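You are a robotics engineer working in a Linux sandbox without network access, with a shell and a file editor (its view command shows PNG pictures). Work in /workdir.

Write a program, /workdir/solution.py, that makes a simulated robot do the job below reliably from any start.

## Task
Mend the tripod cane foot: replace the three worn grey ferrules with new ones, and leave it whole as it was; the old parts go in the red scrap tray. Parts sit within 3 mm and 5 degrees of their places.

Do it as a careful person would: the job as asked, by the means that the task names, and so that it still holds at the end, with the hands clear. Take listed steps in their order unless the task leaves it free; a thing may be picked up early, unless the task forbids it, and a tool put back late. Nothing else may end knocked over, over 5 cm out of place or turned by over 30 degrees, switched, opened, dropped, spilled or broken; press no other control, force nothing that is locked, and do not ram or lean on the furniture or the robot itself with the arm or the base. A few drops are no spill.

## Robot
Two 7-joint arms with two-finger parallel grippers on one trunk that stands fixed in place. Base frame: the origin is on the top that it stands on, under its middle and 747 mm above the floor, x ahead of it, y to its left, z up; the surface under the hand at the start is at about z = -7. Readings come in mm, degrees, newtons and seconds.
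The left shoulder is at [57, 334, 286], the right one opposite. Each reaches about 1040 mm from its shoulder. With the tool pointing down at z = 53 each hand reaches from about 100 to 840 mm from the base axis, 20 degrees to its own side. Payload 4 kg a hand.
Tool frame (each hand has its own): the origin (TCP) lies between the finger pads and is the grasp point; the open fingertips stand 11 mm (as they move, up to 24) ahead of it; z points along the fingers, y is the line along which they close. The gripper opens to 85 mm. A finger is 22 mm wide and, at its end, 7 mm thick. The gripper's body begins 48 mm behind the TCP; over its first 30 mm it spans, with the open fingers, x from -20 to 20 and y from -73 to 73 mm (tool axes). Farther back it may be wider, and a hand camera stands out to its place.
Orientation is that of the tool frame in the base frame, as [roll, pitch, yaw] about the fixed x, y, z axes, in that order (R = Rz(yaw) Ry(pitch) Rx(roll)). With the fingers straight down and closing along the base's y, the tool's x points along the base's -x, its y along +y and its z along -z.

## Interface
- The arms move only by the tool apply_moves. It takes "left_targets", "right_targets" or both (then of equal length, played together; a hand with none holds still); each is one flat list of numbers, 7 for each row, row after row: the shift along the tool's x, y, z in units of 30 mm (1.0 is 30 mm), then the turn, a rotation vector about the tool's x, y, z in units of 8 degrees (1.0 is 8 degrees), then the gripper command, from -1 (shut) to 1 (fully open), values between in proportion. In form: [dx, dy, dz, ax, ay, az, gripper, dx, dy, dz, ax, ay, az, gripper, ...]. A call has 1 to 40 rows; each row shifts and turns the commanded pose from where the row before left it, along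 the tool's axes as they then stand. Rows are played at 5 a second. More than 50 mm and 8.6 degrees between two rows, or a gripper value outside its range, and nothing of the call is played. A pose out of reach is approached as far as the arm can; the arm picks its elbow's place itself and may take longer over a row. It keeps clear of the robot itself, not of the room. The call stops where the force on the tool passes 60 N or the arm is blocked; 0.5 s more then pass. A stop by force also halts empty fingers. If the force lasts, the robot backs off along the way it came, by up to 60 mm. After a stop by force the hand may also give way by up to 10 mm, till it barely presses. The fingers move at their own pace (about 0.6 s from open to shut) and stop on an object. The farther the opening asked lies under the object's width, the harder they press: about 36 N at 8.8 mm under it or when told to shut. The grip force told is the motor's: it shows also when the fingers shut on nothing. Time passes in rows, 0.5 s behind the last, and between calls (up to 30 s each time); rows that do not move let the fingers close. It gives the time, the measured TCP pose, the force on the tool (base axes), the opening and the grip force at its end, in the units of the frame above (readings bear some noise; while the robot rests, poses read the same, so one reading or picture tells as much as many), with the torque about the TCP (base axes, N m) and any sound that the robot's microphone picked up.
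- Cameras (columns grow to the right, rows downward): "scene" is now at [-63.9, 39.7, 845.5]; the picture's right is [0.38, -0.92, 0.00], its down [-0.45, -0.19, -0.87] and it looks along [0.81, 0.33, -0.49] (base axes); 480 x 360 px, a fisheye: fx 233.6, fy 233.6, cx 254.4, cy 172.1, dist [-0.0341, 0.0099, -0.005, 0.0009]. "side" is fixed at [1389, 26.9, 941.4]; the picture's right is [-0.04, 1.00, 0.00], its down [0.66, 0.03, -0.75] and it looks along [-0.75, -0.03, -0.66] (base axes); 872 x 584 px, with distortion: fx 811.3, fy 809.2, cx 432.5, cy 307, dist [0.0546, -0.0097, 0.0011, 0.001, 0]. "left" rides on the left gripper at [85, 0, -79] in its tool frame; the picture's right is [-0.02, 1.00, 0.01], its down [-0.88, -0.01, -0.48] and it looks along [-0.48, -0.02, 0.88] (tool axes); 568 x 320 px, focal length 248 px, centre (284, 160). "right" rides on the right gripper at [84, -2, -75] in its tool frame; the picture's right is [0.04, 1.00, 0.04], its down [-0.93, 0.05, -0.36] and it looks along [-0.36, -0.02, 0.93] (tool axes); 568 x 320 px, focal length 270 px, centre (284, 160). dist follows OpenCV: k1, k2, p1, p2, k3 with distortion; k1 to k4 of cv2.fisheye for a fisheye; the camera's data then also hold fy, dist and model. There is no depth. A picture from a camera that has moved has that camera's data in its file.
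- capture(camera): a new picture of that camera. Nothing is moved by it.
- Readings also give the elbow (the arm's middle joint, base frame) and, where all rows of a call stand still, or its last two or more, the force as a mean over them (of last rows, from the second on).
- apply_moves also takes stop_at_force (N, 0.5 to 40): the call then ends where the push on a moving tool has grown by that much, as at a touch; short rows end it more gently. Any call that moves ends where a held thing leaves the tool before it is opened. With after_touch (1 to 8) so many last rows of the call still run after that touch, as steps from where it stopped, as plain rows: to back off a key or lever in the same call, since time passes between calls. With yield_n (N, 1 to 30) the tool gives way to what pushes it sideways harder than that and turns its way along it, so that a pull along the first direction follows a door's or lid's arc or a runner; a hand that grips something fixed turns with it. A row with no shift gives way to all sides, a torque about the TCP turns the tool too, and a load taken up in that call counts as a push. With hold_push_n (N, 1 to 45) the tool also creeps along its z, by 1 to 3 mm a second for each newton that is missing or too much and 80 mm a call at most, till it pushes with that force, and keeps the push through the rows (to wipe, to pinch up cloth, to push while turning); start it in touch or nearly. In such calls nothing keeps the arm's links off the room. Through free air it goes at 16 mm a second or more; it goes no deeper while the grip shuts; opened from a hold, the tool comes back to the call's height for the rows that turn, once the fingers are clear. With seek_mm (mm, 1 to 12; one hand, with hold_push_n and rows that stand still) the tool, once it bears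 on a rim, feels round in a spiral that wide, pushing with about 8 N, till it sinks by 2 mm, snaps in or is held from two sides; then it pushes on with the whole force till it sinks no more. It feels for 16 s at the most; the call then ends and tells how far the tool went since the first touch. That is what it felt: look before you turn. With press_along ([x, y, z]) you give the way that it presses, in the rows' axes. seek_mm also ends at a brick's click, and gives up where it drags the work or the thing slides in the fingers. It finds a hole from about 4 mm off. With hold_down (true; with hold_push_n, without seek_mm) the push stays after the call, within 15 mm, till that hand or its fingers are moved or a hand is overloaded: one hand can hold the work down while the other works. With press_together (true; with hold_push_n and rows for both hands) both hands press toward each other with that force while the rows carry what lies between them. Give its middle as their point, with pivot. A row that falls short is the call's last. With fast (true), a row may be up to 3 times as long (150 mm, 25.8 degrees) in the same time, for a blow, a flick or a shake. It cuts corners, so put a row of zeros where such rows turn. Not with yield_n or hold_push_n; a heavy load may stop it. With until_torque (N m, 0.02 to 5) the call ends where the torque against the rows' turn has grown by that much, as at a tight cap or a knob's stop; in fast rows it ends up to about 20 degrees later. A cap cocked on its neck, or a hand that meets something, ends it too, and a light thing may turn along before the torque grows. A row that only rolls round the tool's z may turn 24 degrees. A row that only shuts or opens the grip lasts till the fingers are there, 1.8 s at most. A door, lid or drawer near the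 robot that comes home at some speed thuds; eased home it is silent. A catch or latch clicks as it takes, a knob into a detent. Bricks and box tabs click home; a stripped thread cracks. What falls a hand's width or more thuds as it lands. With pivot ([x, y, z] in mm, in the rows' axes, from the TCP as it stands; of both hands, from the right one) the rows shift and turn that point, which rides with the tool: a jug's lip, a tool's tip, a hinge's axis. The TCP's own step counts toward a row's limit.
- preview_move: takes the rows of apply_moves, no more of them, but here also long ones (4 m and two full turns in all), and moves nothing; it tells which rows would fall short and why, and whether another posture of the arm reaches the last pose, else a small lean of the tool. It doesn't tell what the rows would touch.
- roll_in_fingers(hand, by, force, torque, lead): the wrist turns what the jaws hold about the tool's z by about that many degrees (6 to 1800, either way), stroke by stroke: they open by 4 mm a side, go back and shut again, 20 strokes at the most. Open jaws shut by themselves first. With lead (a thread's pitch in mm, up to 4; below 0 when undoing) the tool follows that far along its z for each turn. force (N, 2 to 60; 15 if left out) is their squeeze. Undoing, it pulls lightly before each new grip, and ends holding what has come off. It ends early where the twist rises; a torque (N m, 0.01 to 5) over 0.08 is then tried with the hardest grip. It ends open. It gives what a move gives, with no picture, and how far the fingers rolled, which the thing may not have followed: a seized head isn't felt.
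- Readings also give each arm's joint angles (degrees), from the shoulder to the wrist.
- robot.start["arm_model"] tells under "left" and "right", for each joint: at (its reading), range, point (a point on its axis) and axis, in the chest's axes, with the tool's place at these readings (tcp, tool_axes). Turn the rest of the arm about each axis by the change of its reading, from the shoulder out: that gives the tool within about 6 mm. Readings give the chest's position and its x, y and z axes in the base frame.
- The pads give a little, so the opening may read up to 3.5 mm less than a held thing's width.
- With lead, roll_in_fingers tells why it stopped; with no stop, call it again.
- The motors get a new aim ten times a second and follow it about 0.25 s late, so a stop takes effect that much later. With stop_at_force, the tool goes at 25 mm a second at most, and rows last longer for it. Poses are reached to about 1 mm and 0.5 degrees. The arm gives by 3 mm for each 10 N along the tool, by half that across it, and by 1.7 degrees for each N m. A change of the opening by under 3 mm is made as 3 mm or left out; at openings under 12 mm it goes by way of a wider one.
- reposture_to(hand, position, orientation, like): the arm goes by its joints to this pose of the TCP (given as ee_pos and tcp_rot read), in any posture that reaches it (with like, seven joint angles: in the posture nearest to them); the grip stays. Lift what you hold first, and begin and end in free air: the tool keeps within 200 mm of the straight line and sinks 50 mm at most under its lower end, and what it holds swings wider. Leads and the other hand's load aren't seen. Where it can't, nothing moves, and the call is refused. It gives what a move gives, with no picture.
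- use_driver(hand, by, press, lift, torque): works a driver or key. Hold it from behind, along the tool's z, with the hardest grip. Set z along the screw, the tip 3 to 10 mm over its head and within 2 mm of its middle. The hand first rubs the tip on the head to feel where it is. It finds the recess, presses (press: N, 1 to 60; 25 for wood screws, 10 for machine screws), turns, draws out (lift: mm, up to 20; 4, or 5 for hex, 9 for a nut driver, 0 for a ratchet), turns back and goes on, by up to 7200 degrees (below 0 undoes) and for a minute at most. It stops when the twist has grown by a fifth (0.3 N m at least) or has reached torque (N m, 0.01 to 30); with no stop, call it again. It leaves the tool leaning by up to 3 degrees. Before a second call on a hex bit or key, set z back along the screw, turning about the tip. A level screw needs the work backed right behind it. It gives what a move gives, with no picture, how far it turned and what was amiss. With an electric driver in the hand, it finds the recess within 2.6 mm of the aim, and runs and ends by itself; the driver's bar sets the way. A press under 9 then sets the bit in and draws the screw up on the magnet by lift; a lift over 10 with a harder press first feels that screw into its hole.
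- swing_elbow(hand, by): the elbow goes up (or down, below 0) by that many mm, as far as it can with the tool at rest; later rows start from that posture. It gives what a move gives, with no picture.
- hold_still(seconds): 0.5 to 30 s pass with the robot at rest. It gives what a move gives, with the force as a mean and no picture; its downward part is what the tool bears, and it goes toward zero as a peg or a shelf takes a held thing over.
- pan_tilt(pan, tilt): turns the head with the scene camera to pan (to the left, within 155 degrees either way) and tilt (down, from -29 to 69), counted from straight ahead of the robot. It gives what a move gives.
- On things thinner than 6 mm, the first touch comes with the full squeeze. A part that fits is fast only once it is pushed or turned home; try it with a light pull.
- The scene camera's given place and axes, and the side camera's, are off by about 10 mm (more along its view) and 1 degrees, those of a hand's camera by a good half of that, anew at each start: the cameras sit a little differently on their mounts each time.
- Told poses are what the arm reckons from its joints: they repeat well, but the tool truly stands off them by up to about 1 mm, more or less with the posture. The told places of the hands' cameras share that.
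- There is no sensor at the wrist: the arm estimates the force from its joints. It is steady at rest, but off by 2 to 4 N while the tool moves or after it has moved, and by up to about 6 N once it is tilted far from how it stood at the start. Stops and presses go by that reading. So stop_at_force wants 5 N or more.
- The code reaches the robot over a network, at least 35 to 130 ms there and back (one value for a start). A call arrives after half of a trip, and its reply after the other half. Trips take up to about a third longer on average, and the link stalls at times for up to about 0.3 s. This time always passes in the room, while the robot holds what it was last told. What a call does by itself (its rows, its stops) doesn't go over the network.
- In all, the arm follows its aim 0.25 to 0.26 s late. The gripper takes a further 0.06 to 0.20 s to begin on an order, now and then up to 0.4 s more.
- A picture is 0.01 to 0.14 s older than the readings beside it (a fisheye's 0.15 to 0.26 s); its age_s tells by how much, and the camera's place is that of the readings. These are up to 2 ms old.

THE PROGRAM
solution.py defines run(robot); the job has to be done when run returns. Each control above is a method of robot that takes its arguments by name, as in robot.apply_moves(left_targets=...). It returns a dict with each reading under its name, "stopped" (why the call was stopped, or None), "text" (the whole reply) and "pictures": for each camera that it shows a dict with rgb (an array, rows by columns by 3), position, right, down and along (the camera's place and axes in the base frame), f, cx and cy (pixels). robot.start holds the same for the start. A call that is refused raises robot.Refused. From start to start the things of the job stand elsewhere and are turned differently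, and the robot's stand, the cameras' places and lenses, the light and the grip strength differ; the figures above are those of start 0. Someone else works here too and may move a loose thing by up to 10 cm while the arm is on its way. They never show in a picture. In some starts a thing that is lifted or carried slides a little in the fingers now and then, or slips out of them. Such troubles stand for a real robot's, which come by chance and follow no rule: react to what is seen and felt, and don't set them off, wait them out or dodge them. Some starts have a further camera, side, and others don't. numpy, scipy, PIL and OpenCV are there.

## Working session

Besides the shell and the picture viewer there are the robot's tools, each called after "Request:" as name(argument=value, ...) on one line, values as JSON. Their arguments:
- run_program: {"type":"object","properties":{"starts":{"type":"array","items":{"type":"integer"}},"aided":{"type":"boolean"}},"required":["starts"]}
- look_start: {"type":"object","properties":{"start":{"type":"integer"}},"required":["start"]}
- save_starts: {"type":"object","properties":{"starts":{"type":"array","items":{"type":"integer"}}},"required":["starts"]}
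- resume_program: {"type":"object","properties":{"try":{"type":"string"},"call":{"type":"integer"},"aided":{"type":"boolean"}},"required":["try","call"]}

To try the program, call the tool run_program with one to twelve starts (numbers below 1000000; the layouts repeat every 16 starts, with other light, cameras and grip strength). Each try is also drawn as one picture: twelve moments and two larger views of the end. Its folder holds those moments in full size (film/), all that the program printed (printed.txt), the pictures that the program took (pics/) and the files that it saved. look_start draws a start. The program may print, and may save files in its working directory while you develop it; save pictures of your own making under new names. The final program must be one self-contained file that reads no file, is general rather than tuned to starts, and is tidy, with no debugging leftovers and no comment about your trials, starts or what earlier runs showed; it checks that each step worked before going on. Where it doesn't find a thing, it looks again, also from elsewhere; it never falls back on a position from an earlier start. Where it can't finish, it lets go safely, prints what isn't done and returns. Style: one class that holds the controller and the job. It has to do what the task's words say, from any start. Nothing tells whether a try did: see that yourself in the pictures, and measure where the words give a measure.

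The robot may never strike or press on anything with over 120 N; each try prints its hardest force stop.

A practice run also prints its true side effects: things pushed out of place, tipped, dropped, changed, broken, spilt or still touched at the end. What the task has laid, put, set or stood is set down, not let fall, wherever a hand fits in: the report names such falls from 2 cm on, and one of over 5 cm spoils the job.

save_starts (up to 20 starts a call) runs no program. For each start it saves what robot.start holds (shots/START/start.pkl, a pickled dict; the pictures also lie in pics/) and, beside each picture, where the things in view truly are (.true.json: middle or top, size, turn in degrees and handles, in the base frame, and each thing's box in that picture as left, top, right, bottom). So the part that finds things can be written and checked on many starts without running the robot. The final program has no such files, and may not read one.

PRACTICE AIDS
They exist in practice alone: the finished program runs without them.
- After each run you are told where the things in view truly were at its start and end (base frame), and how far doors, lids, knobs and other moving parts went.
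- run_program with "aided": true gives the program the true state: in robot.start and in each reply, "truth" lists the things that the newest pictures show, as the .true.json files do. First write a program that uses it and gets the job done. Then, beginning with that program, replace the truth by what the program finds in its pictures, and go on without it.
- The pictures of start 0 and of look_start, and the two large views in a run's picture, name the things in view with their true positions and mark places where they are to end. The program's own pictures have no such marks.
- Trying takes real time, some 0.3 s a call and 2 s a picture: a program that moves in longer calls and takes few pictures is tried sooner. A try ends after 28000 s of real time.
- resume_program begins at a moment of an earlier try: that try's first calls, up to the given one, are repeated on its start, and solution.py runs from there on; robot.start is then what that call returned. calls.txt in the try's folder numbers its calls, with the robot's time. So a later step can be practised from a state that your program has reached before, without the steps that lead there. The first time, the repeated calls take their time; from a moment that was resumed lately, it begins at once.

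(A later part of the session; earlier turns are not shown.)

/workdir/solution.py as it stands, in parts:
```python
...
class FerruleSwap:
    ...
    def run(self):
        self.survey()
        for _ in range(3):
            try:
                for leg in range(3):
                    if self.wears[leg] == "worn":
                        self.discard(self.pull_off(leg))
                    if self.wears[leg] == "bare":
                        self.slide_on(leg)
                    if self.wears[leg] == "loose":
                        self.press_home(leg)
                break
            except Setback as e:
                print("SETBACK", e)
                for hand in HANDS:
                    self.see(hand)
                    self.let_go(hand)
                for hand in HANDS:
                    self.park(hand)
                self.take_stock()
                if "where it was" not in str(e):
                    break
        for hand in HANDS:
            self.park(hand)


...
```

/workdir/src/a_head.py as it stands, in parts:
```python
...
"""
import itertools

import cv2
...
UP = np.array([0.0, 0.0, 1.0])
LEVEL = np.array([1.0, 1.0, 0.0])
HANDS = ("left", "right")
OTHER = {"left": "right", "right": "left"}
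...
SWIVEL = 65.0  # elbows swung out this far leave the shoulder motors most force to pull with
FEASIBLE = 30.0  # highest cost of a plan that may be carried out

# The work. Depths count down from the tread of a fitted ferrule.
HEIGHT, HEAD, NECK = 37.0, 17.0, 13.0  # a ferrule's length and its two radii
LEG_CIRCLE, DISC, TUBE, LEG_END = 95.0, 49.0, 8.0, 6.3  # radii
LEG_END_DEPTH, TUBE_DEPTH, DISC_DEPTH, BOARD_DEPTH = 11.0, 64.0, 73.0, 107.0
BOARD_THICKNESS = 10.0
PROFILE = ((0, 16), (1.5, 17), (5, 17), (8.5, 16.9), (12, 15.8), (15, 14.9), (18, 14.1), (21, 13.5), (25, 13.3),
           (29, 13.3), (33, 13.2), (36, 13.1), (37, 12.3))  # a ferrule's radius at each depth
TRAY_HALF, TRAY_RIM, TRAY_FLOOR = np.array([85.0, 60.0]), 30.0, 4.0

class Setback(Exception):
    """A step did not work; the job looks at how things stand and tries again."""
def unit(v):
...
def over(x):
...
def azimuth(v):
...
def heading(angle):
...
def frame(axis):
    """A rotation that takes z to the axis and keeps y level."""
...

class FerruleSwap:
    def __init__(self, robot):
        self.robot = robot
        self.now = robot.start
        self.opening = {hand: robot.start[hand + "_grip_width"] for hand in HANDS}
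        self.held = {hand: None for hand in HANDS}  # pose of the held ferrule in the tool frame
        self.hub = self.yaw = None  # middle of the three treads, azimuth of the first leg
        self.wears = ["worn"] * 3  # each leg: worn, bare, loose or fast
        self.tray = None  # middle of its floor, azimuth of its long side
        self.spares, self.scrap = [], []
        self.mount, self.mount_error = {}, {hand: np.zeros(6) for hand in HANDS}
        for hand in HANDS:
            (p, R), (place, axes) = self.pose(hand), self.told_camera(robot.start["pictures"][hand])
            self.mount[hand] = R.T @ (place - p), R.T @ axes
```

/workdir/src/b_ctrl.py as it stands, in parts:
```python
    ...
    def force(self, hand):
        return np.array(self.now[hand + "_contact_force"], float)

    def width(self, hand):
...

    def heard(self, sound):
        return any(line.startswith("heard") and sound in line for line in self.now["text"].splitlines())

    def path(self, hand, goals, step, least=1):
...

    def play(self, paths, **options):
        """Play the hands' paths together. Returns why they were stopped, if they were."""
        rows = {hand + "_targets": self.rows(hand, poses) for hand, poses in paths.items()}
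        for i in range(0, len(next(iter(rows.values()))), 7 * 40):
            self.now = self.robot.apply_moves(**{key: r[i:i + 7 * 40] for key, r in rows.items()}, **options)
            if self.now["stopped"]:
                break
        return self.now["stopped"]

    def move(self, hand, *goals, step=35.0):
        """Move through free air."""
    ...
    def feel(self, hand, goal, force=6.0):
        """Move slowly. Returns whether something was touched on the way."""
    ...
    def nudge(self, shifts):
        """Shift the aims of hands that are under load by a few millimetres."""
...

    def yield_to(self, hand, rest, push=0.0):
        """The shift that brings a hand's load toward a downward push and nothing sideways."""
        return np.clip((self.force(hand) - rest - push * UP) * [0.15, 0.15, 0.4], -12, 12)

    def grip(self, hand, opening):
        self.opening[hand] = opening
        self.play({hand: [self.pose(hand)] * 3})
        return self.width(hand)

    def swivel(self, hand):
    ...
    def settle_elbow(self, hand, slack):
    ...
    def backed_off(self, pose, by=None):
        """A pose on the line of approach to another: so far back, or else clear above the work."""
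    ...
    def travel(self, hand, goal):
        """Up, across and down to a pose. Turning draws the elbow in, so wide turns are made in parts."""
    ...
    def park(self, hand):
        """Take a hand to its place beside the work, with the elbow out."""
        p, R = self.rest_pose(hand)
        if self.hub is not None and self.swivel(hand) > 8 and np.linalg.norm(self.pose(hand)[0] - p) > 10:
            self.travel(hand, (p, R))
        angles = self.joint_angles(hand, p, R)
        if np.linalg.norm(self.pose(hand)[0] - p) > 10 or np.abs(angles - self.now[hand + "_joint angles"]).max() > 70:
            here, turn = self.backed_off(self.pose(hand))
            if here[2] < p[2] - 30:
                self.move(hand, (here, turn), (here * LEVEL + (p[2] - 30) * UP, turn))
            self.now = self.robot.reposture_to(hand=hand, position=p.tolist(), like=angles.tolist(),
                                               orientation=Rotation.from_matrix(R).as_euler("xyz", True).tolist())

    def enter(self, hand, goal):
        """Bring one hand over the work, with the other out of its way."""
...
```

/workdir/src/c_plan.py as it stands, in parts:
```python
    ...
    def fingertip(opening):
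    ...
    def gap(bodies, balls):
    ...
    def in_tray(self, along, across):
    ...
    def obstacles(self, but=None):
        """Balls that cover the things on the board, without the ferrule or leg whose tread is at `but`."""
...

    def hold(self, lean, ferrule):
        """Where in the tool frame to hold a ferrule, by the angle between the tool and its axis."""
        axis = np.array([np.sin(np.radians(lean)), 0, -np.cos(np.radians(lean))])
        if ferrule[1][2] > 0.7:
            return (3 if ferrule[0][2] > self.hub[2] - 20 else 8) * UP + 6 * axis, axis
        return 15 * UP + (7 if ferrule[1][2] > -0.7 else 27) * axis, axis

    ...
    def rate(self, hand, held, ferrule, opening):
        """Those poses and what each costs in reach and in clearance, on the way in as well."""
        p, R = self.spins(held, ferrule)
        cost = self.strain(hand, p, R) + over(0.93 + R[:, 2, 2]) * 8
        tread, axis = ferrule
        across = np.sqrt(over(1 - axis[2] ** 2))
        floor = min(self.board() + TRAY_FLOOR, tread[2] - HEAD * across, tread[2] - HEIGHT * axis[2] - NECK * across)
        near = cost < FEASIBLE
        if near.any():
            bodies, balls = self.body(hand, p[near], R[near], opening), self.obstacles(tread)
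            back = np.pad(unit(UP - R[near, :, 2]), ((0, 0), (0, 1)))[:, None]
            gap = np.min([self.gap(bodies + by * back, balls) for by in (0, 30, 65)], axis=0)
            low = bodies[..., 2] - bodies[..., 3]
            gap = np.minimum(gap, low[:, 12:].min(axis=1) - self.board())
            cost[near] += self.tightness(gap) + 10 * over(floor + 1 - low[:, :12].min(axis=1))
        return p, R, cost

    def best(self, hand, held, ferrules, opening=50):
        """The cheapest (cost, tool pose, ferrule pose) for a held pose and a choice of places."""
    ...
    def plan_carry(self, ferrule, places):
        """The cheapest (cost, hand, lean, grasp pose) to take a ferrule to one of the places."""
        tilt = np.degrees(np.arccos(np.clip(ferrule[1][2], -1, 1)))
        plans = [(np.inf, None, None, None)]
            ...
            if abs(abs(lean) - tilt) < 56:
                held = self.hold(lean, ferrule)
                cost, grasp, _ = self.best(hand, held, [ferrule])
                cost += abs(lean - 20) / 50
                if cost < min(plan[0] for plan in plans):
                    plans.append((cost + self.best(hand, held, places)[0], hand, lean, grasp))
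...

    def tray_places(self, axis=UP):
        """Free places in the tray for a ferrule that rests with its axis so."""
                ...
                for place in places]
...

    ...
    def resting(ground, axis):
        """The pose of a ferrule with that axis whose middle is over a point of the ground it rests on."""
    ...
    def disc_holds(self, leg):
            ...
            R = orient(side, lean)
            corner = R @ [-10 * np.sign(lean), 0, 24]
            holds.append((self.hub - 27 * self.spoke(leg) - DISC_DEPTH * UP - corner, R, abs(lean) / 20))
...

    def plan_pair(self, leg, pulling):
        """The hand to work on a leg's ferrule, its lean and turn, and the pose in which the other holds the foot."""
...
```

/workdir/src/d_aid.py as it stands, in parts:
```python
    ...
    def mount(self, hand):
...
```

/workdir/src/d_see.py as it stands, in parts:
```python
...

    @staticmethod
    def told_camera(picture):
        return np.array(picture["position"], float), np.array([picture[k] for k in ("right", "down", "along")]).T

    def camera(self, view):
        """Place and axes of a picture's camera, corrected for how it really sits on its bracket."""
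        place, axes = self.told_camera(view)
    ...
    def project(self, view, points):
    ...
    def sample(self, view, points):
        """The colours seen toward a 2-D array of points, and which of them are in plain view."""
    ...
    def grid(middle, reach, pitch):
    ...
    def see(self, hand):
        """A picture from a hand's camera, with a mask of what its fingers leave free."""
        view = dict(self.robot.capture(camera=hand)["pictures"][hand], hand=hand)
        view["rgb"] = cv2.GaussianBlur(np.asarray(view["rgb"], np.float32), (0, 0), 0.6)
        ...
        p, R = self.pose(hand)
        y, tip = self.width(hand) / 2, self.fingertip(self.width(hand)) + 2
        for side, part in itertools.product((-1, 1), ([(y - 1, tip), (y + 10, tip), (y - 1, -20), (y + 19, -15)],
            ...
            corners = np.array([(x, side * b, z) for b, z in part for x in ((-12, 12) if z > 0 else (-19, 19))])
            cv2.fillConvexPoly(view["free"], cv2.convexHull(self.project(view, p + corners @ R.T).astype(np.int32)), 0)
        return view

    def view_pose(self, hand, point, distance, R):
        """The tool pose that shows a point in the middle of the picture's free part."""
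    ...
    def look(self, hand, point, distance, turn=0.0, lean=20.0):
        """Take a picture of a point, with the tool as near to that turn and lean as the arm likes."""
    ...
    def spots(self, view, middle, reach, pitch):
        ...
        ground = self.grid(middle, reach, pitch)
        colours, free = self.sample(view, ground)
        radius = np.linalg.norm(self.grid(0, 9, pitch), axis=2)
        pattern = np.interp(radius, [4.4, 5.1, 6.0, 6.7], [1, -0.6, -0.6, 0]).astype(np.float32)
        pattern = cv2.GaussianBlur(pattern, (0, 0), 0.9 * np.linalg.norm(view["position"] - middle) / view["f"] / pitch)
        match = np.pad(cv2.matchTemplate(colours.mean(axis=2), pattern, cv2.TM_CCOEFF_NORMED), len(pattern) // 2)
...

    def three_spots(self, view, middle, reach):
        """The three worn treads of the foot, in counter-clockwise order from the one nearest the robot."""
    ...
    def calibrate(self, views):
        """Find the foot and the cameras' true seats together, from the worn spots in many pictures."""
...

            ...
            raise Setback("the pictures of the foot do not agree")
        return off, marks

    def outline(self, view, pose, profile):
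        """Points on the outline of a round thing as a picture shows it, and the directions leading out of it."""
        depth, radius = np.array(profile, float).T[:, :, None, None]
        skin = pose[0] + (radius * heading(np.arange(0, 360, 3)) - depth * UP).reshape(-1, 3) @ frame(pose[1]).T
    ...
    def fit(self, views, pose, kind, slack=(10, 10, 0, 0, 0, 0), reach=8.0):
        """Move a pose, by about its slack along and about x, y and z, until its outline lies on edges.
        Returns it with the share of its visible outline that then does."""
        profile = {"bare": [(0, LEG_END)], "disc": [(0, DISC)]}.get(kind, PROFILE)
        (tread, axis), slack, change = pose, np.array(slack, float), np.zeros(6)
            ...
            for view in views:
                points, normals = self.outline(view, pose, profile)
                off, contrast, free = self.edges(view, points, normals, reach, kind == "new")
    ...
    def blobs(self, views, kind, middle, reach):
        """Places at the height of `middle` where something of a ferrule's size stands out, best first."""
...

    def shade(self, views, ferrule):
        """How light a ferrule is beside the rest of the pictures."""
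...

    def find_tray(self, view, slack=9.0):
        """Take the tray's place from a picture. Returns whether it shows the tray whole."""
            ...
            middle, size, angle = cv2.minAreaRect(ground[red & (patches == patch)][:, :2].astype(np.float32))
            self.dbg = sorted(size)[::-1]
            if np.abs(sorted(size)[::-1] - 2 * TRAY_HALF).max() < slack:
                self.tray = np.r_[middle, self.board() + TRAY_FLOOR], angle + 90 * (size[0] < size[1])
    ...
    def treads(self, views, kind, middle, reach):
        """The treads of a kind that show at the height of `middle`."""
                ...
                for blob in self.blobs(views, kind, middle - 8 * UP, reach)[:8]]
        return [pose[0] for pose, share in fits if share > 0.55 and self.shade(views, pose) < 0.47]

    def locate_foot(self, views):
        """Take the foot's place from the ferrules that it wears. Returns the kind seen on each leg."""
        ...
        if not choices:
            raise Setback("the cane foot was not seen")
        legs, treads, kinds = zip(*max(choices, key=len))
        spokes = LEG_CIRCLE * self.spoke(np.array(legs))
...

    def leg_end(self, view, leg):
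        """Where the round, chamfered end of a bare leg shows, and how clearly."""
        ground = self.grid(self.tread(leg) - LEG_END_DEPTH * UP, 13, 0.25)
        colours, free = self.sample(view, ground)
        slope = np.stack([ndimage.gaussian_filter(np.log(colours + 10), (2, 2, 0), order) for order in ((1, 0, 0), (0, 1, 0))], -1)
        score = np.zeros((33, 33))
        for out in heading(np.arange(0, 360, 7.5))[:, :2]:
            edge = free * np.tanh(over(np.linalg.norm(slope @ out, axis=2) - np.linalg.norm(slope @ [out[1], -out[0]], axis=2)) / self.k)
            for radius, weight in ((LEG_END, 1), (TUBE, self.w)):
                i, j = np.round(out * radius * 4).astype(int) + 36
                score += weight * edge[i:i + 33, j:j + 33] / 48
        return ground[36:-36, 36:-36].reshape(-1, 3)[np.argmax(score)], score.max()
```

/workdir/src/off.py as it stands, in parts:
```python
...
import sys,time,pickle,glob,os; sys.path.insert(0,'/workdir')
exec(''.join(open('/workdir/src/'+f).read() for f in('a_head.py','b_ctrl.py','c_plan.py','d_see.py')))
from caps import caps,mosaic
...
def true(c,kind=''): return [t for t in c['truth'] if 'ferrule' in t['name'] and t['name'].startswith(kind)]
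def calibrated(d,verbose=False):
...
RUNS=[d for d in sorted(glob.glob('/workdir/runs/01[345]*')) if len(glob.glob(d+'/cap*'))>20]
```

```bash
cd /workdir; grep -h -E "discard/(look/enter/travel/move|set_down/feel|set_down/move)" runs/015_start160[26]/log.txt | sed 's/ r [-0-9]* [-0-9]* [-0-9]*//g; s/ q .*de -*[0-9]*//' | cut -c1-140 | awk 'NR<6||NR>16&&NR<23'
cd src; mkdir -p old; cp *.py old/
python3 - <<'E'
s=open('d_see.py').read()
# see: mask a carried ferrule
s=s.replace('''            cv2.fillConvexPoly(view["free"], cv2.convexHull(self.project(view, p + corners @ R.T).astype(np.int32)), 0)
        return view
''','''            hulls.append(p + corners @ R.T)
        if self.held[hand] is not None:
            points, normals = self.outline(view, self.carried(hand), PROFILE)
            hulls.append(points + 2 * normals)
        for hull in hulls:
            cv2.fillConvexPoly(view["free"], cv2.convexHull(self.project(view, hull).astype(np.int32)), 0)
        return view
''').replace("y, tip = self.width(hand) / 2, self.fingertip(self.width(hand)) + 2","y, tip, hulls = self.width(hand) / 2, self.fingertip(self.width(hand)) + 2, []")
s=s.replace("with a mask of what its fingers leave free","with a mask of what its fingers and their load leave free")
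s=s.replace('''        return off, marks
''','''        treads = [self.fit(views, (self.tread(leg), UP), "worn", (2, 2, 0, 0, 0, 0), 2.5)[0][0] for leg in range(3)]
        self.spot_offset = np.mean(treads, axis=0) - self.hub
        self.hub = self.hub + self.spot_offset
''')
s=s.replace('{"bare": [(0, LEG_END)], "disc": [(0, DISC)]}.get(kind, PROFILE)','PROFILE').replace("        profile = PROFILE\n","").replace("def outline(self, view, pose, profile)","def outline(self, view, pose)").replace("np.array(profile, float)","np.array(PROFILE)").replace("self.outline(view, pose, profile)","self.outline(view, pose)").replace("self.carried(hand), PROFILE)","self.carried(hand))").replace("the outline of a round thing","a ferrule's outline")
s=s.replace("            self.dbg = sorted(size)[::-1]\n","")
s=s[:s.index("    def leg_end")]+'''    def leg_end(self, view, leg):
        """Where the round, chamfered end of a bare leg shows near its place, if it does."""
        ground = self.grid(self.tread(leg) - LEG_END_DEPTH * UP, 13, 0.25)
        colours, free = self.sample(view, ground)
        slope = np.stack(np.gradient(cv2.GaussianBlur(np.log(colours + 10), (0, 0), 2), axis=(0, 1)), axis=-1)
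        score = np.zeros((33, 33))
        for x, y, _ in heading(np.arange(0, 360, 7.5)):
            edge = np.linalg.norm(slope @ [x, y], axis=2) - np.linalg.norm(slope @ [y, -x], axis=2)
            for radius in (LEG_END, TUBE):
                i, j = round(36 + 4 * radius * x), round(36 + 4 * radius * y)
                score += np.tanh(over(edge * free)[i:i + 33, j:j + 33] / 0.05) / 48
        return ground[36:-36, 36:-36].reshape(-1, 3)[np.argmax(score)] if score.max() > 0.78 else None

    def refind(self, view, ferrule, kind):
        """A ferrule's exact pose, from a close picture."""
        if kind == "worn" and ferrule[1][2] > 0.9:
            for tread in self.treads([view], kind, ferrule[0], 24):
                return tread, UP
        else:
            pose, share = self.fit([view], ferrule, kind, (8, 8, 0, 0, 0, 10))
            if share > 0.5 and self.kind_of([view], pose) == kind:
                return pose
        raise Setback(f"a {kind} ferrule is not where it was")

    def in_hand(self, hand):
        """Make sure that the ferrule is still held, and see how a new one sits."""
        (p, R), pose, held = self.pose(hand), self.carried(hand), self.held[hand]
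        self.held[hand] = None
        there = self.width(hand) > NECK
        if self.load == "new":
            view = self.see(hand)
            pose, share = self.fit([view], pose, "new", (1.5, 1.5, 1.5, 3, 3, 3), 6)
            there = share > 0.4 and self.kind_of([view], pose) == "new"
            held = R.T @ (pose[0] - p), R.T @ pose[1]
        if not there:
            raise Setback(f"a {self.load} ferrule is no longer in the fingers")
        self.held[hand] = held

    def loose(self, views, kind, count):
        """Up to so many ferrules of a kind that stand or lie about."""
        found = []
        for blob in self.blobs(views, kind, self.hub + (HEAD - BOARD_DEPTH) * UP, 480)[:12]:
            if len(found) < count and all(np.linalg.norm(blob - self.middle(other)) > 22 for other in found):
                fits = []
                for axis in [UP, -UP, *LYING]:
                    fits.append(self.fit(views, (blob + HEIGHT / 2 * axis, axis), kind, (10, 10, 6, 0, 0, 25), 10))
                    if not 0.15 < fits[0][1] < 0.8:
                        break
                pose, share = max(fits, key=lambda fit: fit[1])
                if share > 0.5 and self.kind_of(views, pose) == kind and abs(self.middle(pose)[2] - blob[2]) < 20:
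                    found.append(pose)
        return found

    def tray_shows(self, view):
        """Whether a close picture shows red inside the tray's rim and none around it."""
        ring = [(a, b) for a, b in itertools.product(np.linspace(-1, 1, 15), repeat=2) if max(abs(a), abs(b)) == 1]
        points = [[self.in_tray(*(TRAY_HALF + margin) * at) for at in ring] for margin in (-6, 25)]
        red, free = self.red(view, np.array(points) + (TRAY_RIM - TRAY_FLOOR) * UP)
        return red[0].sum() > 0.7 * free[0].sum() and red[1].sum() <= 0.12 * free[1].sum()

'''
a=s.index("    def shade"); b=s.index("    def find_tray")
s=s[:a]+'''    def kind_of(self, views, ferrule):
        """Whether a ferrule is black or grey beside the rest of the pictures."""
        shades = []
        for view in views:
            colours, free = self.sample(view, self.grid(ferrule[0] - 12 * ferrule[1], 8, 2))
            if free.any():
                shades.append(np.median(colours[free]) / np.percentile(view["rgb"][::4, ::4], 75))
        return shades and ("new" if np.median(shades) < 0.45 else "worn")

    def red(self, view, points):
        """Which points look red, and which are in plain view."""
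        colours, free = self.sample(view, points)
        colours /= np.percentile(view["rgb"][::4, ::4], 75)
        return free & (colours[..., 0] > 1.45 * colours[..., 1:].mean(axis=2) + 0.03), free

'''+s[b:]
s=s.replace('''        colours, free = self.sample(view, ground)
        colours /= np.percentile(view["rgb"][::4, ::4], 75, axis=(0, 1))
        red = free & (colours[..., 0] > 1.45 * colours[..., 1:].mean(axis=2) + 0.03)
''','''        red, _ = self.red(view, ground)
''').replace("self.shade(views, pose) < 0.47","self.kind_of(views, pose) == kind")
open('d_see.py','w').write(s)

s=open('a_head.py').read()
s=s.replace("LEG_CIRCLE, DISC, TUBE, LEG_END = 95.0, 49.0, 8.0, 6.3","LEG_CIRCLE, TUBE, LEG_END = 95.0, 8.0, 6.3")
s=s.replace('''TRAY_HALF, TRAY_RIM''','''LYING = [np.array([0.99 * np.cos(a), 0.99 * np.sin(a), 0.141]) for a in np.radians(range(0, 360, 45))]  # its axes
TRAY_HALF, TRAY_RIM''')
s=s.replace('''carried out
''','''carried out
ATTEMPTS = 14
''')
s=s[:s.index("        self.held = ")]+'''        self.held = {hand: None for hand in HANDS}  # pose of a carried ferrule in the tool frame
        self.load = None  # its kind
        self.rest = {}  # for each hand that bears on the foot, its force reading in free air
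        self.hub = self.yaw = None  # middle of the three treads, azimuth of the first leg
        self.spot_offset = None  # from the worn spot of a tread to its middle
        self.wears = ["worn"] * 3  # each leg: worn, bare or new
        self.seated = [True] * 3
        self.leg = 0  # the one being worked on
        self.tray = None  # middle of its floor, azimuth of its long side
        self.spares, self.scrap = [], []  # loose ferrules, new and worn
        self.stands = []  # flat places, where new ferrules were seen to stand
        self.aimed, self.failed = [], []  # (hand, position, rotation) of this attempt's last aim and of those that failed
        self.mount, self.mount_error = {}, {hand: np.zeros(6) for hand in HANDS}
        for hand in HANDS:
            (p, R), (place, axes) = self.pose(hand), self.told_camera(robot.capture(camera=hand)["pictures"][hand])
            self.mount[hand] = R.T @ (place - p), R.T @ axes

'''
s=s.replace('robot.capture(camera=hand)["pictures"]','robot.start["pictures"]')
open('a_head.py','w').write(s)

s=open('b_ctrl.py').read()
s=s.replace('''    def heard(self, sound):
        return any(line.startswith("heard") and sound in line for line in self.now["text"].splitlines())
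''','''    def carried(self, hand):
        (p, R), (tread, axis) = self.pose(hand), self.held[hand]
        return p + R @ tread, R @ axis

    def listen(self):
        """A ferrule pops as it leaves its seat and snaps as it comes home."""
        for line in self.now["text"].splitlines():
            if line.startswith("heard"):
                for sound in re.findall("pop|snap", line):
                    self.seated[self.leg] = sound == "snap"
''').replace('''**options)
            if self.now["stopped"]:''','''**options)
            self.listen()
            if self.now["stopped"]:''')
s=s.replace('''    def yield_to(self, hand, rest, push=0.0):''','''    def yield_to(self, hand, push=0.0):''').replace('''(self.force(hand) - rest - push * UP) * [0.15, 0.15, 0.4], -12, 12)
''','''(self.force(hand) - push * UP) * [0.15, 0.15, 0.4], -12, 12)

    def unload(self):
        """Ease the hands that bear on the foot until they hardly do."""
        for _ in range(7):
            if all(np.linalg.norm(self.force(hand)) < 5 for hand in self.rest):
                break
            self.nudge({hand: self.yield_to(hand) for hand in self.rest})
''').replace('''        return np.array(self.now[hand + "_contact_force"], float)
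''','''        return np.array(self.now[hand + "_contact_force"], float) - self.rest.get(hand, 0.0)
''').replace('''        self.play({hand: [self.pose(hand)] * 3})
        return self.width(hand)
''','''        for _ in range(3):
            if not self.play({hand: [self.pose(hand)] * 3}):
                break
        return self.width(hand)

    def let_go(self, hand, opening):
        self.grip(hand, opening)
        self.held[hand] = None
        self.rest.pop(hand, None)
        self.move(hand, self.backed_off(self.pose(hand), 40), step=15)
''').replace('''            self.travel(hand, (p, R))
''','''            with contextlib.suppress(Setback):
                self.travel(hand, (p, R))
''')
open('b_ctrl.py','w').write(s)
s=open('a_head.py').read().replace("import itertools\n","import contextlib\nimport itertools\nimport re\n"); open('a_head.py','w').write(s)

s=open('c_plan.py').read()
s=s.replace('''        tread, axis = ferrule
        across = np''','''        for failed, at, turn in self.failed:
            cost += 5 * (failed == hand) * (np.linalg.norm(p - at, axis=1) < 15) * (np.sum(R * turn, axis=(1, 2)) > 2.7)
        tread, axis = ferrule
        across = np''')
s=s.replace('''    def hold(self, lean, ferrule):''','''    @staticmethod
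    def knuckle(lean):
        """The lowest point of the shut fingertips in the tool frame."""
        return np.array([-10.0 * np.sign(lean), 0, 24])

    def hold(self, lean, ferrule):''').replace("knuckle(lean)","lowest_tip(lean)")
s=s.replace("corner = R @ [-10 * np.sign(lean), 0, 24]","corner = R @ self.lowest_tip(lean)")
s=s.replace('''                held = self.hold(lean, ferrule)
                p, R, cost = self.rate(hand, held, ferrule, 50)
''','''                held = self.hold(lean, ferrule)
                held = held if pulling else (self.lowest_tip(lean), held[1])
                p, R, cost = self.rate(hand, held, ferrule, 50)
''')
a=s.index("    def tray_places"); b=s.index("    @staticmethod\n    def middle")
s=s[:a]+'''    def tray_places(self, axes=(UP,)):
        """Poses, with these axes, at the free places in the tray."""
        grounds = [self.in_tray(a, b) for a in (-48, 0, 48) for b in (-14, 14)]
        room = [min([np.linalg.norm((ground - self.middle(old)) * LEVEL) for old in self.scrap + self.spares] + [42])
                for ground in grounds]
        return [self.resting(ground, axis) for ground, free in zip(grounds, room) if free == max(room) for axis in axes]

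    def bench_places(self, axes, but=None):
        """Poses, with these axes, at the flat places that are free."""
        room = np.minimum(self.gap(np.array([[(*stand + HEAD * UP, 0)] for stand in self.stands]), self.obstacles(but)), 25)
        room -= [100 * self.is_in_tray(stand) for stand in self.stands]
        return [self.resting(stand, axis) for stand, free in zip(self.stands, room) if free == max(room) for axis in axes]

    def is_in_tray(self, point):
        middle, angle = self.tray
        return all(abs(heading([angle, angle + 90]) @ (point - middle)) < TRAY_HALF - 8)

'''+s[b:]
open('c_plan.py','w').write(s)
E
cat > e_job.py <<'E'
    # ------------------------------------------------------------------ the job

    def survey(self):
        """Find the foot, then go round it with both cameras. Returns the pictures."""
        self.hub = None
        for (x, y), hand in itertools.product(((520, 0), (520, 160), (520, -160), (380, 0), (660, 0)), HANDS):
            middle = np.array([x, y, BOARD_DEPTH + BOARD_THICKNESS / 2])
            trio = self.three_spots(self.look(hand, middle, 400), middle, 300)
            if trio is not None:
                self.hub = trio.mean(axis=0)
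                self.yaw = azimuth(trio[0] - self.hub)
                views = [self.look(side, self.hub, 280, turn, lean) for side in (hand, OTHER[hand])
                         for turn, lean in ((-70, 20), (0, 15), (0, 50), (70, 20))]
                self.calibrate(views)
                return views
        raise Setback("no foot with three worn ferrules was seen")

    def look_at_foot(self, hand):
        if not any(self.locate_foot([self.look(hand, self.hub, distance, turn)]) for distance, turn in ((300, 0), (340, 50))):
            raise Setback("the cane foot is not where it was")

    def look_at_tray(self, hand):
        for distance, turn in ((270, 0), (350, 0), (420, 40)):
            if self.find_tray(self.look(hand, self.tray[0] + TRAY_RIM * UP, distance, turn, 25)):
                return
        raise Setback("the tray is not where it was")

    def take_stock(self):
        """See where the foot, the tray and all six ferrules are, looking farther afield while any is missing."""
        if self.spot_offset is None:
            views = self.survey()
        else:
            views = [self.look(hand, self.hub, 310, turn, lean) for hand in HANDS for turn, lean in ((-35, 20), (35, 40))]
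        afield = [("left", 0, 190), ("right", 0, -190), ("left", -200, 40), ("right", 200, -40), ("left", 0, 370)]
        for hand, x, y in afield + [(None, 0, 0)]:
            worn_by = self.locate_foot(views)
            if worn_by and any(self.find_tray(view, slack) for slack in (5, 10, 25) for view in views):
                self.wears = [worn_by.get(leg, "bare") for leg in range(3)]
                self.spares, self.scrap = (self.loose(views, kind, 3 - self.wears.count(kind)) for kind in ("new", "worn"))
                if len(worn_by) + len(self.spares + self.scrap) == 6 or hand is None:
                    self.stands = self.stands or [tread - HEIGHT * UP for tread, axis in self.spares if axis[2] > 0.9]
                    return
            if hand:
                views += [self.look(hand, self.hub + [x, y, -BOARD_DEPTH], 370, turn, lean) for turn, lean in ((-40, 15), (40, 40))]
        raise Setback("the cane foot or the tray was not found")

    def aim_at(self, hand, ferrule, held, R, kind):
        """Close in on a ferrule with open fingers, looking on the way. Returns the pose that puts `held` onto it."""
        self.opening[hand] = 50
        self.aimed = [(hand, ferrule[0] - R @ held[0], R)]
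        for go, back in ((self.travel, None), (self.move, 45)):
            go(hand, self.backed_off((ferrule[0] - R @ held[0], R), back))
            ferrule = self.refind(self.see(hand), ferrule, kind)
            R = align(R @ held[1], ferrule[1]) @ R
        return ferrule[0] - R @ held[0], R

    def reach_round(self, hand, grasp):
        """Go the last of the way to a grasp gently."""
        self.move(hand, self.backed_off(grasp, 33))
        if self.feel(hand, grasp, 8):
            raise Setback("the fingers met something on their way in")
        self.move(hand, grasp)

    def bear_on(self, hand, pose):
        """Set the shut fingertips down on something."""
        self.move(hand, (pose[0] + 14 * UP, pose[1]))
        free = self.force(hand)
        if not self.feel(hand, (pose[0] - 10 * UP, pose[1])):
            raise Setback("the fingertips found nothing to press on")
        self.rest[hand] = free

    def pick_up(self, ferrule, kind, plan):
        """Lift a loose ferrule, a new one so lightly that its mouth stays round. Returns the hand that has it."""
        cost, hand, lean, grasp = plan
        if cost > 2 * FEASIBLE:
            raise Setback(f"a {kind} ferrule lies where no hand can take it")
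        held = self.hold(lean, ferrule)
        self.park(OTHER[hand])
        self.reach_round(hand, self.aim_at(hand, ferrule, held, grasp[1], kind))
        self.grip(hand, 0 if kind == "worn" else 2 * (HEAD if ferrule[1][2] > -0.7 else NECK) - 3.5)
        self.held[hand], self.load = held, kind
        self.spares, self.scrap = ([other for other in lot if other is not ferrule] for lot in (self.spares, self.scrap))
        p, R = self.pose(hand)
        self.move(hand, (p + 10 * UP, R), self.backed_off((p, R), 60), step=15)
        self.in_hand(hand)
        return hand

    def set_down(self, hand, places):
        """Lower the carried ferrule onto one of the places until it rests there. Returns that place."""
        _, (p, R), place = self.best(hand, self.held[hand], places)
        self.aimed = [(hand, p, R)]
        self.enter(hand, self.backed_off((p, R), 55))
        if self.load == "worn" and not self.tray_shows(self.see(hand)):
            raise Setback("the tray is not where it was")
        self.move(hand, (p + 30 * UP, R), step=15)
        self.feel(hand, (p - 14 * UP, R), 5)
        if self.pose(hand)[0][2] > p[2] + 16:
            raise Setback("something is in the way of setting a ferrule down")
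        self.let_go(hand, 46)
        return place

    def discard(self, hand):
        self.look_at_tray(hand)
        self.in_hand(hand)
        self.scrap.append(self.set_down(hand, self.tray_places(alike(self.carried(hand)[1]))))

    def pull_off(self, leg):
        """One hand holds the leg, the other draws its ferrule off. Returns that hand."""
        self.look_at_foot(OTHER[self.plan_pair(leg, pulling=True)[1]])
        _, hand, held, R, hold = self.plan_pair(leg, pulling=True)
        helper = OTHER[hand]
        self.opening[helper] = 34
        self.enter(helper, self.backed_off(hold, 33))
        self.reach_round(helper, hold)
        self.rest[helper] = self.force(helper)
        if abs(self.grip(helper, 0) - 2 * TUBE) > 3:
            raise Setback("the leg is not between the fingers")
        self.reach_round(hand, self.aim_at(hand, (self.tread(leg), UP), held, R, "worn"))
        self.settle_elbow(hand, 15)
        self.rest[hand] = self.force(hand)
        if self.grip(hand, 0) < NECK:
            raise Setback("the worn ferrule is not between the fingers")
        start, anchor = self.pose(hand)[0], self.pose(helper)[0]
        for _ in range(16):
            stopped = self.nudge({hand: self.yield_to(hand) * LEVEL + 3.5 * UP, helper: anchor - self.pose(helper)[0] - 2.5 * UP})
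            risen = (self.pose(hand)[0] - start - self.pose(helper)[0] + anchor)[2]
            if risen > 12 and abs(self.force(hand)[2]) < 8 and self.width(hand) > NECK:
                self.seated[leg] = False
            if stopped or not self.seated[leg] or self.force(hand)[2] < -54 or self.width(hand) < NECK:
                break
        if self.seated[leg] or self.width(hand) < NECK:
            raise Setback("the worn ferrule did not come off")
        self.wears[leg], self.held[hand], self.load = "bare", held, "worn"
        del self.rest[hand]
        self.unload()
        self.move(hand, (self.pose(hand)[0] * LEVEL + (start[2] + 45) * UP, R), step=8)
        self.move(hand, self.backed_off(self.pose(hand), 50))
        self.let_go(helper, 34)
        return hand

    def fetch_spare(self, leg):
        """Pick up a new ferrule for a leg, first standing one on its mouth if need be. Returns the hand that has it."""
        if not self.spares:
            raise Setback("no new ferrule was found")
        for _ in range(4):
            choices = []
            for spare in self.spares:
                goals = [[(self.tread(leg), UP)]] if spare[1][2] > 0.9 else [
                    self.bench_places(axes, spare[0]) for axes in ([UP], LYING, [-UP])]
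                for rank, places in enumerate(goals):
                    plan = self.plan_carry(spare, places)
                    choices.append((plan[0] + FEASIBLE * (rank + (len(goals) > 1)), spare, plan, places))
            _, spare, plan, places = min(choices, key=lambda choice: choice[0])
            if spare[1][2] > 0.9:
                self.look_at_foot(plan[1])
                return self.pick_up(spare, "new", plan)
            self.spares.append(self.set_down(self.pick_up(spare, "new", plan), places))
        raise Setback("a new ferrule could not be stood on its mouth")

    def slide_on(self, hand, leg):
        """Lower the carried ferrule over a leg's end, trying a little to each side where it meets the rim."""
        def above(tread, height):
            turn = align(R @ self.held[hand][1], UP) @ R
            return tread + height * UP - turn @ self.held[hand][0], turn

        p, R = self.best(hand, self.held[hand], [(self.tread(leg), UP)])[1]
        self.aimed = [(hand, p, R)]
        self.travel(hand, self.backed_off(self.view_pose(hand, self.tread(leg), 170, R)))
        end = self.leg_end(self.see(hand), leg)
        if end is None:
            self.look_at_foot(hand)
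            self.travel(hand, above(self.tread(leg), 65))
        target = self.tread(leg) if end is None else end + LEG_END_DEPTH * UP
        for aside in [0, *2.5 * heading(range(0, 360, 60)), *5 * heading(range(0, 360, 36))]:
            self.move(hand, above(target + aside, 34), step=15)
            self.in_hand(hand)
            self.move(hand, above(target + aside, 30))
            any(self.feel(hand, above(target + aside, height)) for height in (22, 14, 1))
            if self.carried(hand)[0][2] < target[2] + 9 and self.width(hand) > 2 * HEAD - 2:
                self.wears[leg] = "new"
                self.let_go(hand, 50)
                return
            self.move(hand, above(target + aside, 34), step=10)
        raise Setback("the new ferrule did not find the leg")

    def press_home(self, leg):
        """One hand keeps the foot from tipping while the other pushes the ferrule until it snaps or bears all the push."""
        self.look_at_foot(OTHER[self.plan_pair(leg, pulling=False)[1]])
        _, hand, tip, R, hold = self.plan_pair(leg, pulling=False)
        helper = OTHER[hand]
        self.opening[helper] = 0
        self.enter(helper, self.backed_off(hold, 30))
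        self.bear_on(helper, hold)
        self.nudge({helper: self.yield_to(helper, 20)})
        pose = self.aim_at(hand, (self.tread(leg), UP), tip, R, "new")
        self.grip(hand, 0)
        self.bear_on(hand, pose)
        for _ in range(20):
            push = self.force(hand)[2]
            if push > 52 and self.pose(hand)[0][2] < pose[0][2] + 3:
                self.seated[leg] = True
            if self.seated[leg] or push > 52 or self.pose(hand)[0][2] < pose[0][2] - 9:
                break
            if self.nudge({hand: self.yield_to(hand) * LEVEL - 3.5 * UP, helper: self.yield_to(helper, np.clip(push + 8, 20, 48))}):
                break
        self.withdraw()
        if not self.seated[leg]:
            raise Setback("the new ferrule did not snap home")

    def withdraw(self):
        """Take the hands off the foot, the upper one first."""
        self.unload()
        for hand in sorted(self.rest, key=lambda hand: -self.pose(hand)[0][2]):
            self.let_go(hand, self.width(hand) + 17 if self.width(hand) > 5 else 0)
            if self.rest:
                self.park(hand)

    def clear_away(self):
        """Leave the work safely: let go of the foot, set down what is carried and take both hands aside."""
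        for hand in HANDS:
            if self.held[hand] is not None:
                p, R = self.pose(hand)
                with contextlib.suppress(Setback):
                    self.move(hand, (p + 40 * UP, R), step=10)
                    self.in_hand(hand)
            if self.rest and hand not in self.rest:
                self.park(hand)
        self.withdraw()
        for hand in HANDS:
            if self.held[hand] is not None and self.load == "worn":
                self.discard(hand)
            elif self.held[hand] is not None:
                self.set_down(hand, self.bench_places(alike(self.carried(hand)[1])))
        for hand in HANDS:
            self.park(hand)

    def strays(self):
        return [ferrule for ferrule in self.scrap if not self.is_in_tray(self.middle(ferrule))]

    def undone(self):
        open_legs = sum(wears != "new" or not seated for wears, seated in zip(self.wears, self.seated))
        missing = 3 - len(self.scrap) + len(self.strays())
        return ([f"{open_legs} of the legs lack a new ferrule that is pressed home"] * (open_legs > 0)
                + [f"{missing} of the worn ferrules are not in the scrap tray"] * (missing > 0))

    def work(self):
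        for stray in self.strays():
            self.discard(self.pick_up(stray, "worn", self.plan_carry(stray, self.tray_places(alike(stray[1])))))
        for self.leg in sorted(range(3), key=lambda leg: self.wears[leg] == "worn"):
            if self.wears[self.leg] == "worn":
                self.discard(self.pull_off(self.leg))
            if self.wears[self.leg] == "bare":
                self.seated[self.leg] = False
                self.slide_on(self.fetch_spare(self.leg), self.leg)
            if not self.seated[self.leg]:
                self.press_home(self.leg)

    def run(self):
        for _ in range(ATTEMPTS):
            try:
                self.clear_away()
                self.take_stock()
                if not self.undone():
                    break
                self.work()
            except (Setback, self.robot.Refused) as why:
                print("Setback:", why)
                self.failed, self.aimed = self.failed + self.aimed, []
        for _ in range(3):
            with contextlib.suppress(Setback, self.robot.Refused):
                self.clear_away()
                break
        print("Not done: " + "; ".join(self.undone()) if self.undone() else "Done: new ferrules fitted, worn ones in the tray.")


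def run(robot):
    FerruleSwap(robot).run()
E
python3 - <<'E'
s=open('a_head.py').read()
s=s.replace('''class FerruleSwap:''','''def align(a, b):
    """The shortest rotation that takes one unit vector to another."""
    normal = np.cross(a, b)
    return Rotation.from_rotvec(unit(normal) * np.arctan2(np.linalg.norm(normal), a @ b)).as_matrix()


def alike(axis):
    """The axes that a ferrule can rest with without being tipped over."""
    return LYING if abs(axis[2]) < 0.6 else [UP * np.sign(axis[2])]


class FerruleSwap:''')
open('a_head.py','w').write(s)
s=open('d_see.py').read()
s=s.replace('''            raise Setback("the cane foot was not seen")
''','''            return {}
''')
open('d_see.py','w').write(s)
E
cat > t1.py <<'E'
from off import *
E={'new':[],'worn':[]}
for d in RUNS:
    j,C,V=calibrated(d); o=[]; t0=time.time()
    o+=[j.locate_foot(V[2:10]), [s for s in (5,10,25) if any(j.find_tray(v,s) for v in V[2:10])][:1], len(j.loose(V[2:10],'new',3)), '%.0fs'%(time.time()-t0)]
    o[0]=''.join(x[0] for x in o[0].values())
    for c in C:
        v=view(j,c); w=c['where']
        if w.endswith('aim_at/see'):
            k='worn' if w.startswith('pull') else 'new'; p,R=j.pose(c['hand']); b=unit(UP-R[:,2])
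            Ts=[np.array(t['centre'])+18.6*UP for t in true(c,k)]
            T=min(Ts,key=lambda t:np.linalg.norm(np.cross(t-p,b)))
            try: E[k].append(R.T@(j.refind(v,(T+rng.normal(0,2.5,3)*LEVEL,UP),k)[0]-T))
            except Setback: o.append('MISS%d%s'%(c['n'],k))
        if w.startswith('discard/look'): o.append('T%d'%j.find_tray(v))
        if w.startswith('discard/set_down/see'):
            t=j.tray; r=str(int(j.tray_shows(v)))+':'
            for a in range(0,360,90): j.tray=(t[0]+30*heading(a),t[1]); r+=str(int(j.tray_shows(v)))
            j.tray=t; o.append(r)
        if w=='press_home/look/see': o.append(''.join(x[0] for x in j.locate_foot([v]).values()))
    print(d[-5:],*o)
for k in E: e=np.array(E[k]); print(k,len(e),e.mean(0),e.std(0),abs(e).max(0))
E
echo "rng=np.random.default_rng(0)" >> off.py; python3 t1.py
```

```text
73 t129 discard/look/enter/travel/move l p 418.1 -91.8 223.8 F 0 1 -1 w 34.0 29  
77 t133 discard/set_down/move l p 485.4 -222.6 53.1 F 1 0 -0 w 34.0 29  
78 t135 discard/set_down/feel l p 486.2 -222.6 41.2 F 1 1 1 w 34.0 28 stopped in row 8 (left hand): touch 
164 t268 discard/look/enter/travel/move r p 401.3 -252.8 233.7 F 1 2 -0 w 34.0 29  
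171 t278 discard/set_down/move r p 534.6 -226.8 54.0 F 1 1 0 w 34.0 29  
187 t291 discard/set_down/move r p 621.5 -209.6 56.0 F 0 2 -1 w 34.1 82  
188 t293 discard/set_down/feel r p 620.8 -209.4 45.0 F -1 3 1 w 34.1 83 stopped in row 7 (right hand): touch 
285 t439 discard/look/enter/travel/move l p 531.9 -149.0 236.1 F 0 2 -2 w 33.6 83  
291 t447 discard/set_down/move l p 528.2 -228.6 57.2 F 1 1 -1 w 33.6 82  
292 t449 discard/set_down/feel l p 527.8 -228.8 46.5 F 1 0 1 w 33.6 83 stopped in row 7 (left hand): touch 
art14 www [5] 3 1s T1 1:0000 nw T1 1:0000 nw T1 1:0000 nnn
art10 www [5] 3 1s T1 1:0000 nw T1 1:0000 nnw T1 1:0000 nn
art12 www [5] 3 1s T1 1:0000 nw
tart4 www [5] 3 1s T1 1:0000 nww T1 1:0000 nnw T1 1:1000 nnn
tart5 www [5] 3 1s T1 1:0000 nww T1 1:0000 nnw T1 1:0000 nnn
tart9 www [5] 3 1s T1 1:0000 nw T1 1:0000 nnw T1 1:0000 nnn
t1600 www [5] 3 1s T1 1:0000 nw T1 1:0000
t1602 www [5] 3 1s T1 1:0000 nw T1 1:1000 nnw T1 1:0000 nnn
t1603 www [5] 3 1s T1 1:0000 nw T1 1:0000 nnw T1 1:0000 nnn
t1606 www [5] 3 1s T1 1:0000 nww T1 1:0000 nnw T1 1:0000 nnn
t1608 www [5] 3 1s T1 1:0000 nw T1 1:0010 nw T1 1:1000 nnn
t1611 www [5] 3 1s T1 1:0000 nw T1 1:0000 nnw T1 1:0000 nnn
t1612 www [5] 3 1s T1 1:0000 nww T1 1:0000 nnw T1 1:1000 nnn
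t1613 www [5] 3 1s T1 1:0000 MISS82new nww T1 1:0010 nnw T1 1:1000 nnn
new 155 [-0.15 -0.03 -0.04] [0.47 0.51 0.13] [1.93 1.57 0.44]
worn 80 [-0.46 -0.1  -0.16] [0.55 0.53 0.37] [2.27 1.18 1.41]
```

```bash
cd /workdir/src; cat > mk.sh <<'E'
cd /workdir/src; cat a_head.py b_ctrl.py c_plan.py d_see.py e_job.py $1 > ../solution.py; python3 -m py_compile ../solution.py; wc -l ../solution.py
E
sh mk.sh z_dev.py; python3 -m pyflakes ../solution.py 2>&1 | head -5
```

```text
1130 ../solution.py
python3.13: No module named pyflakes
```

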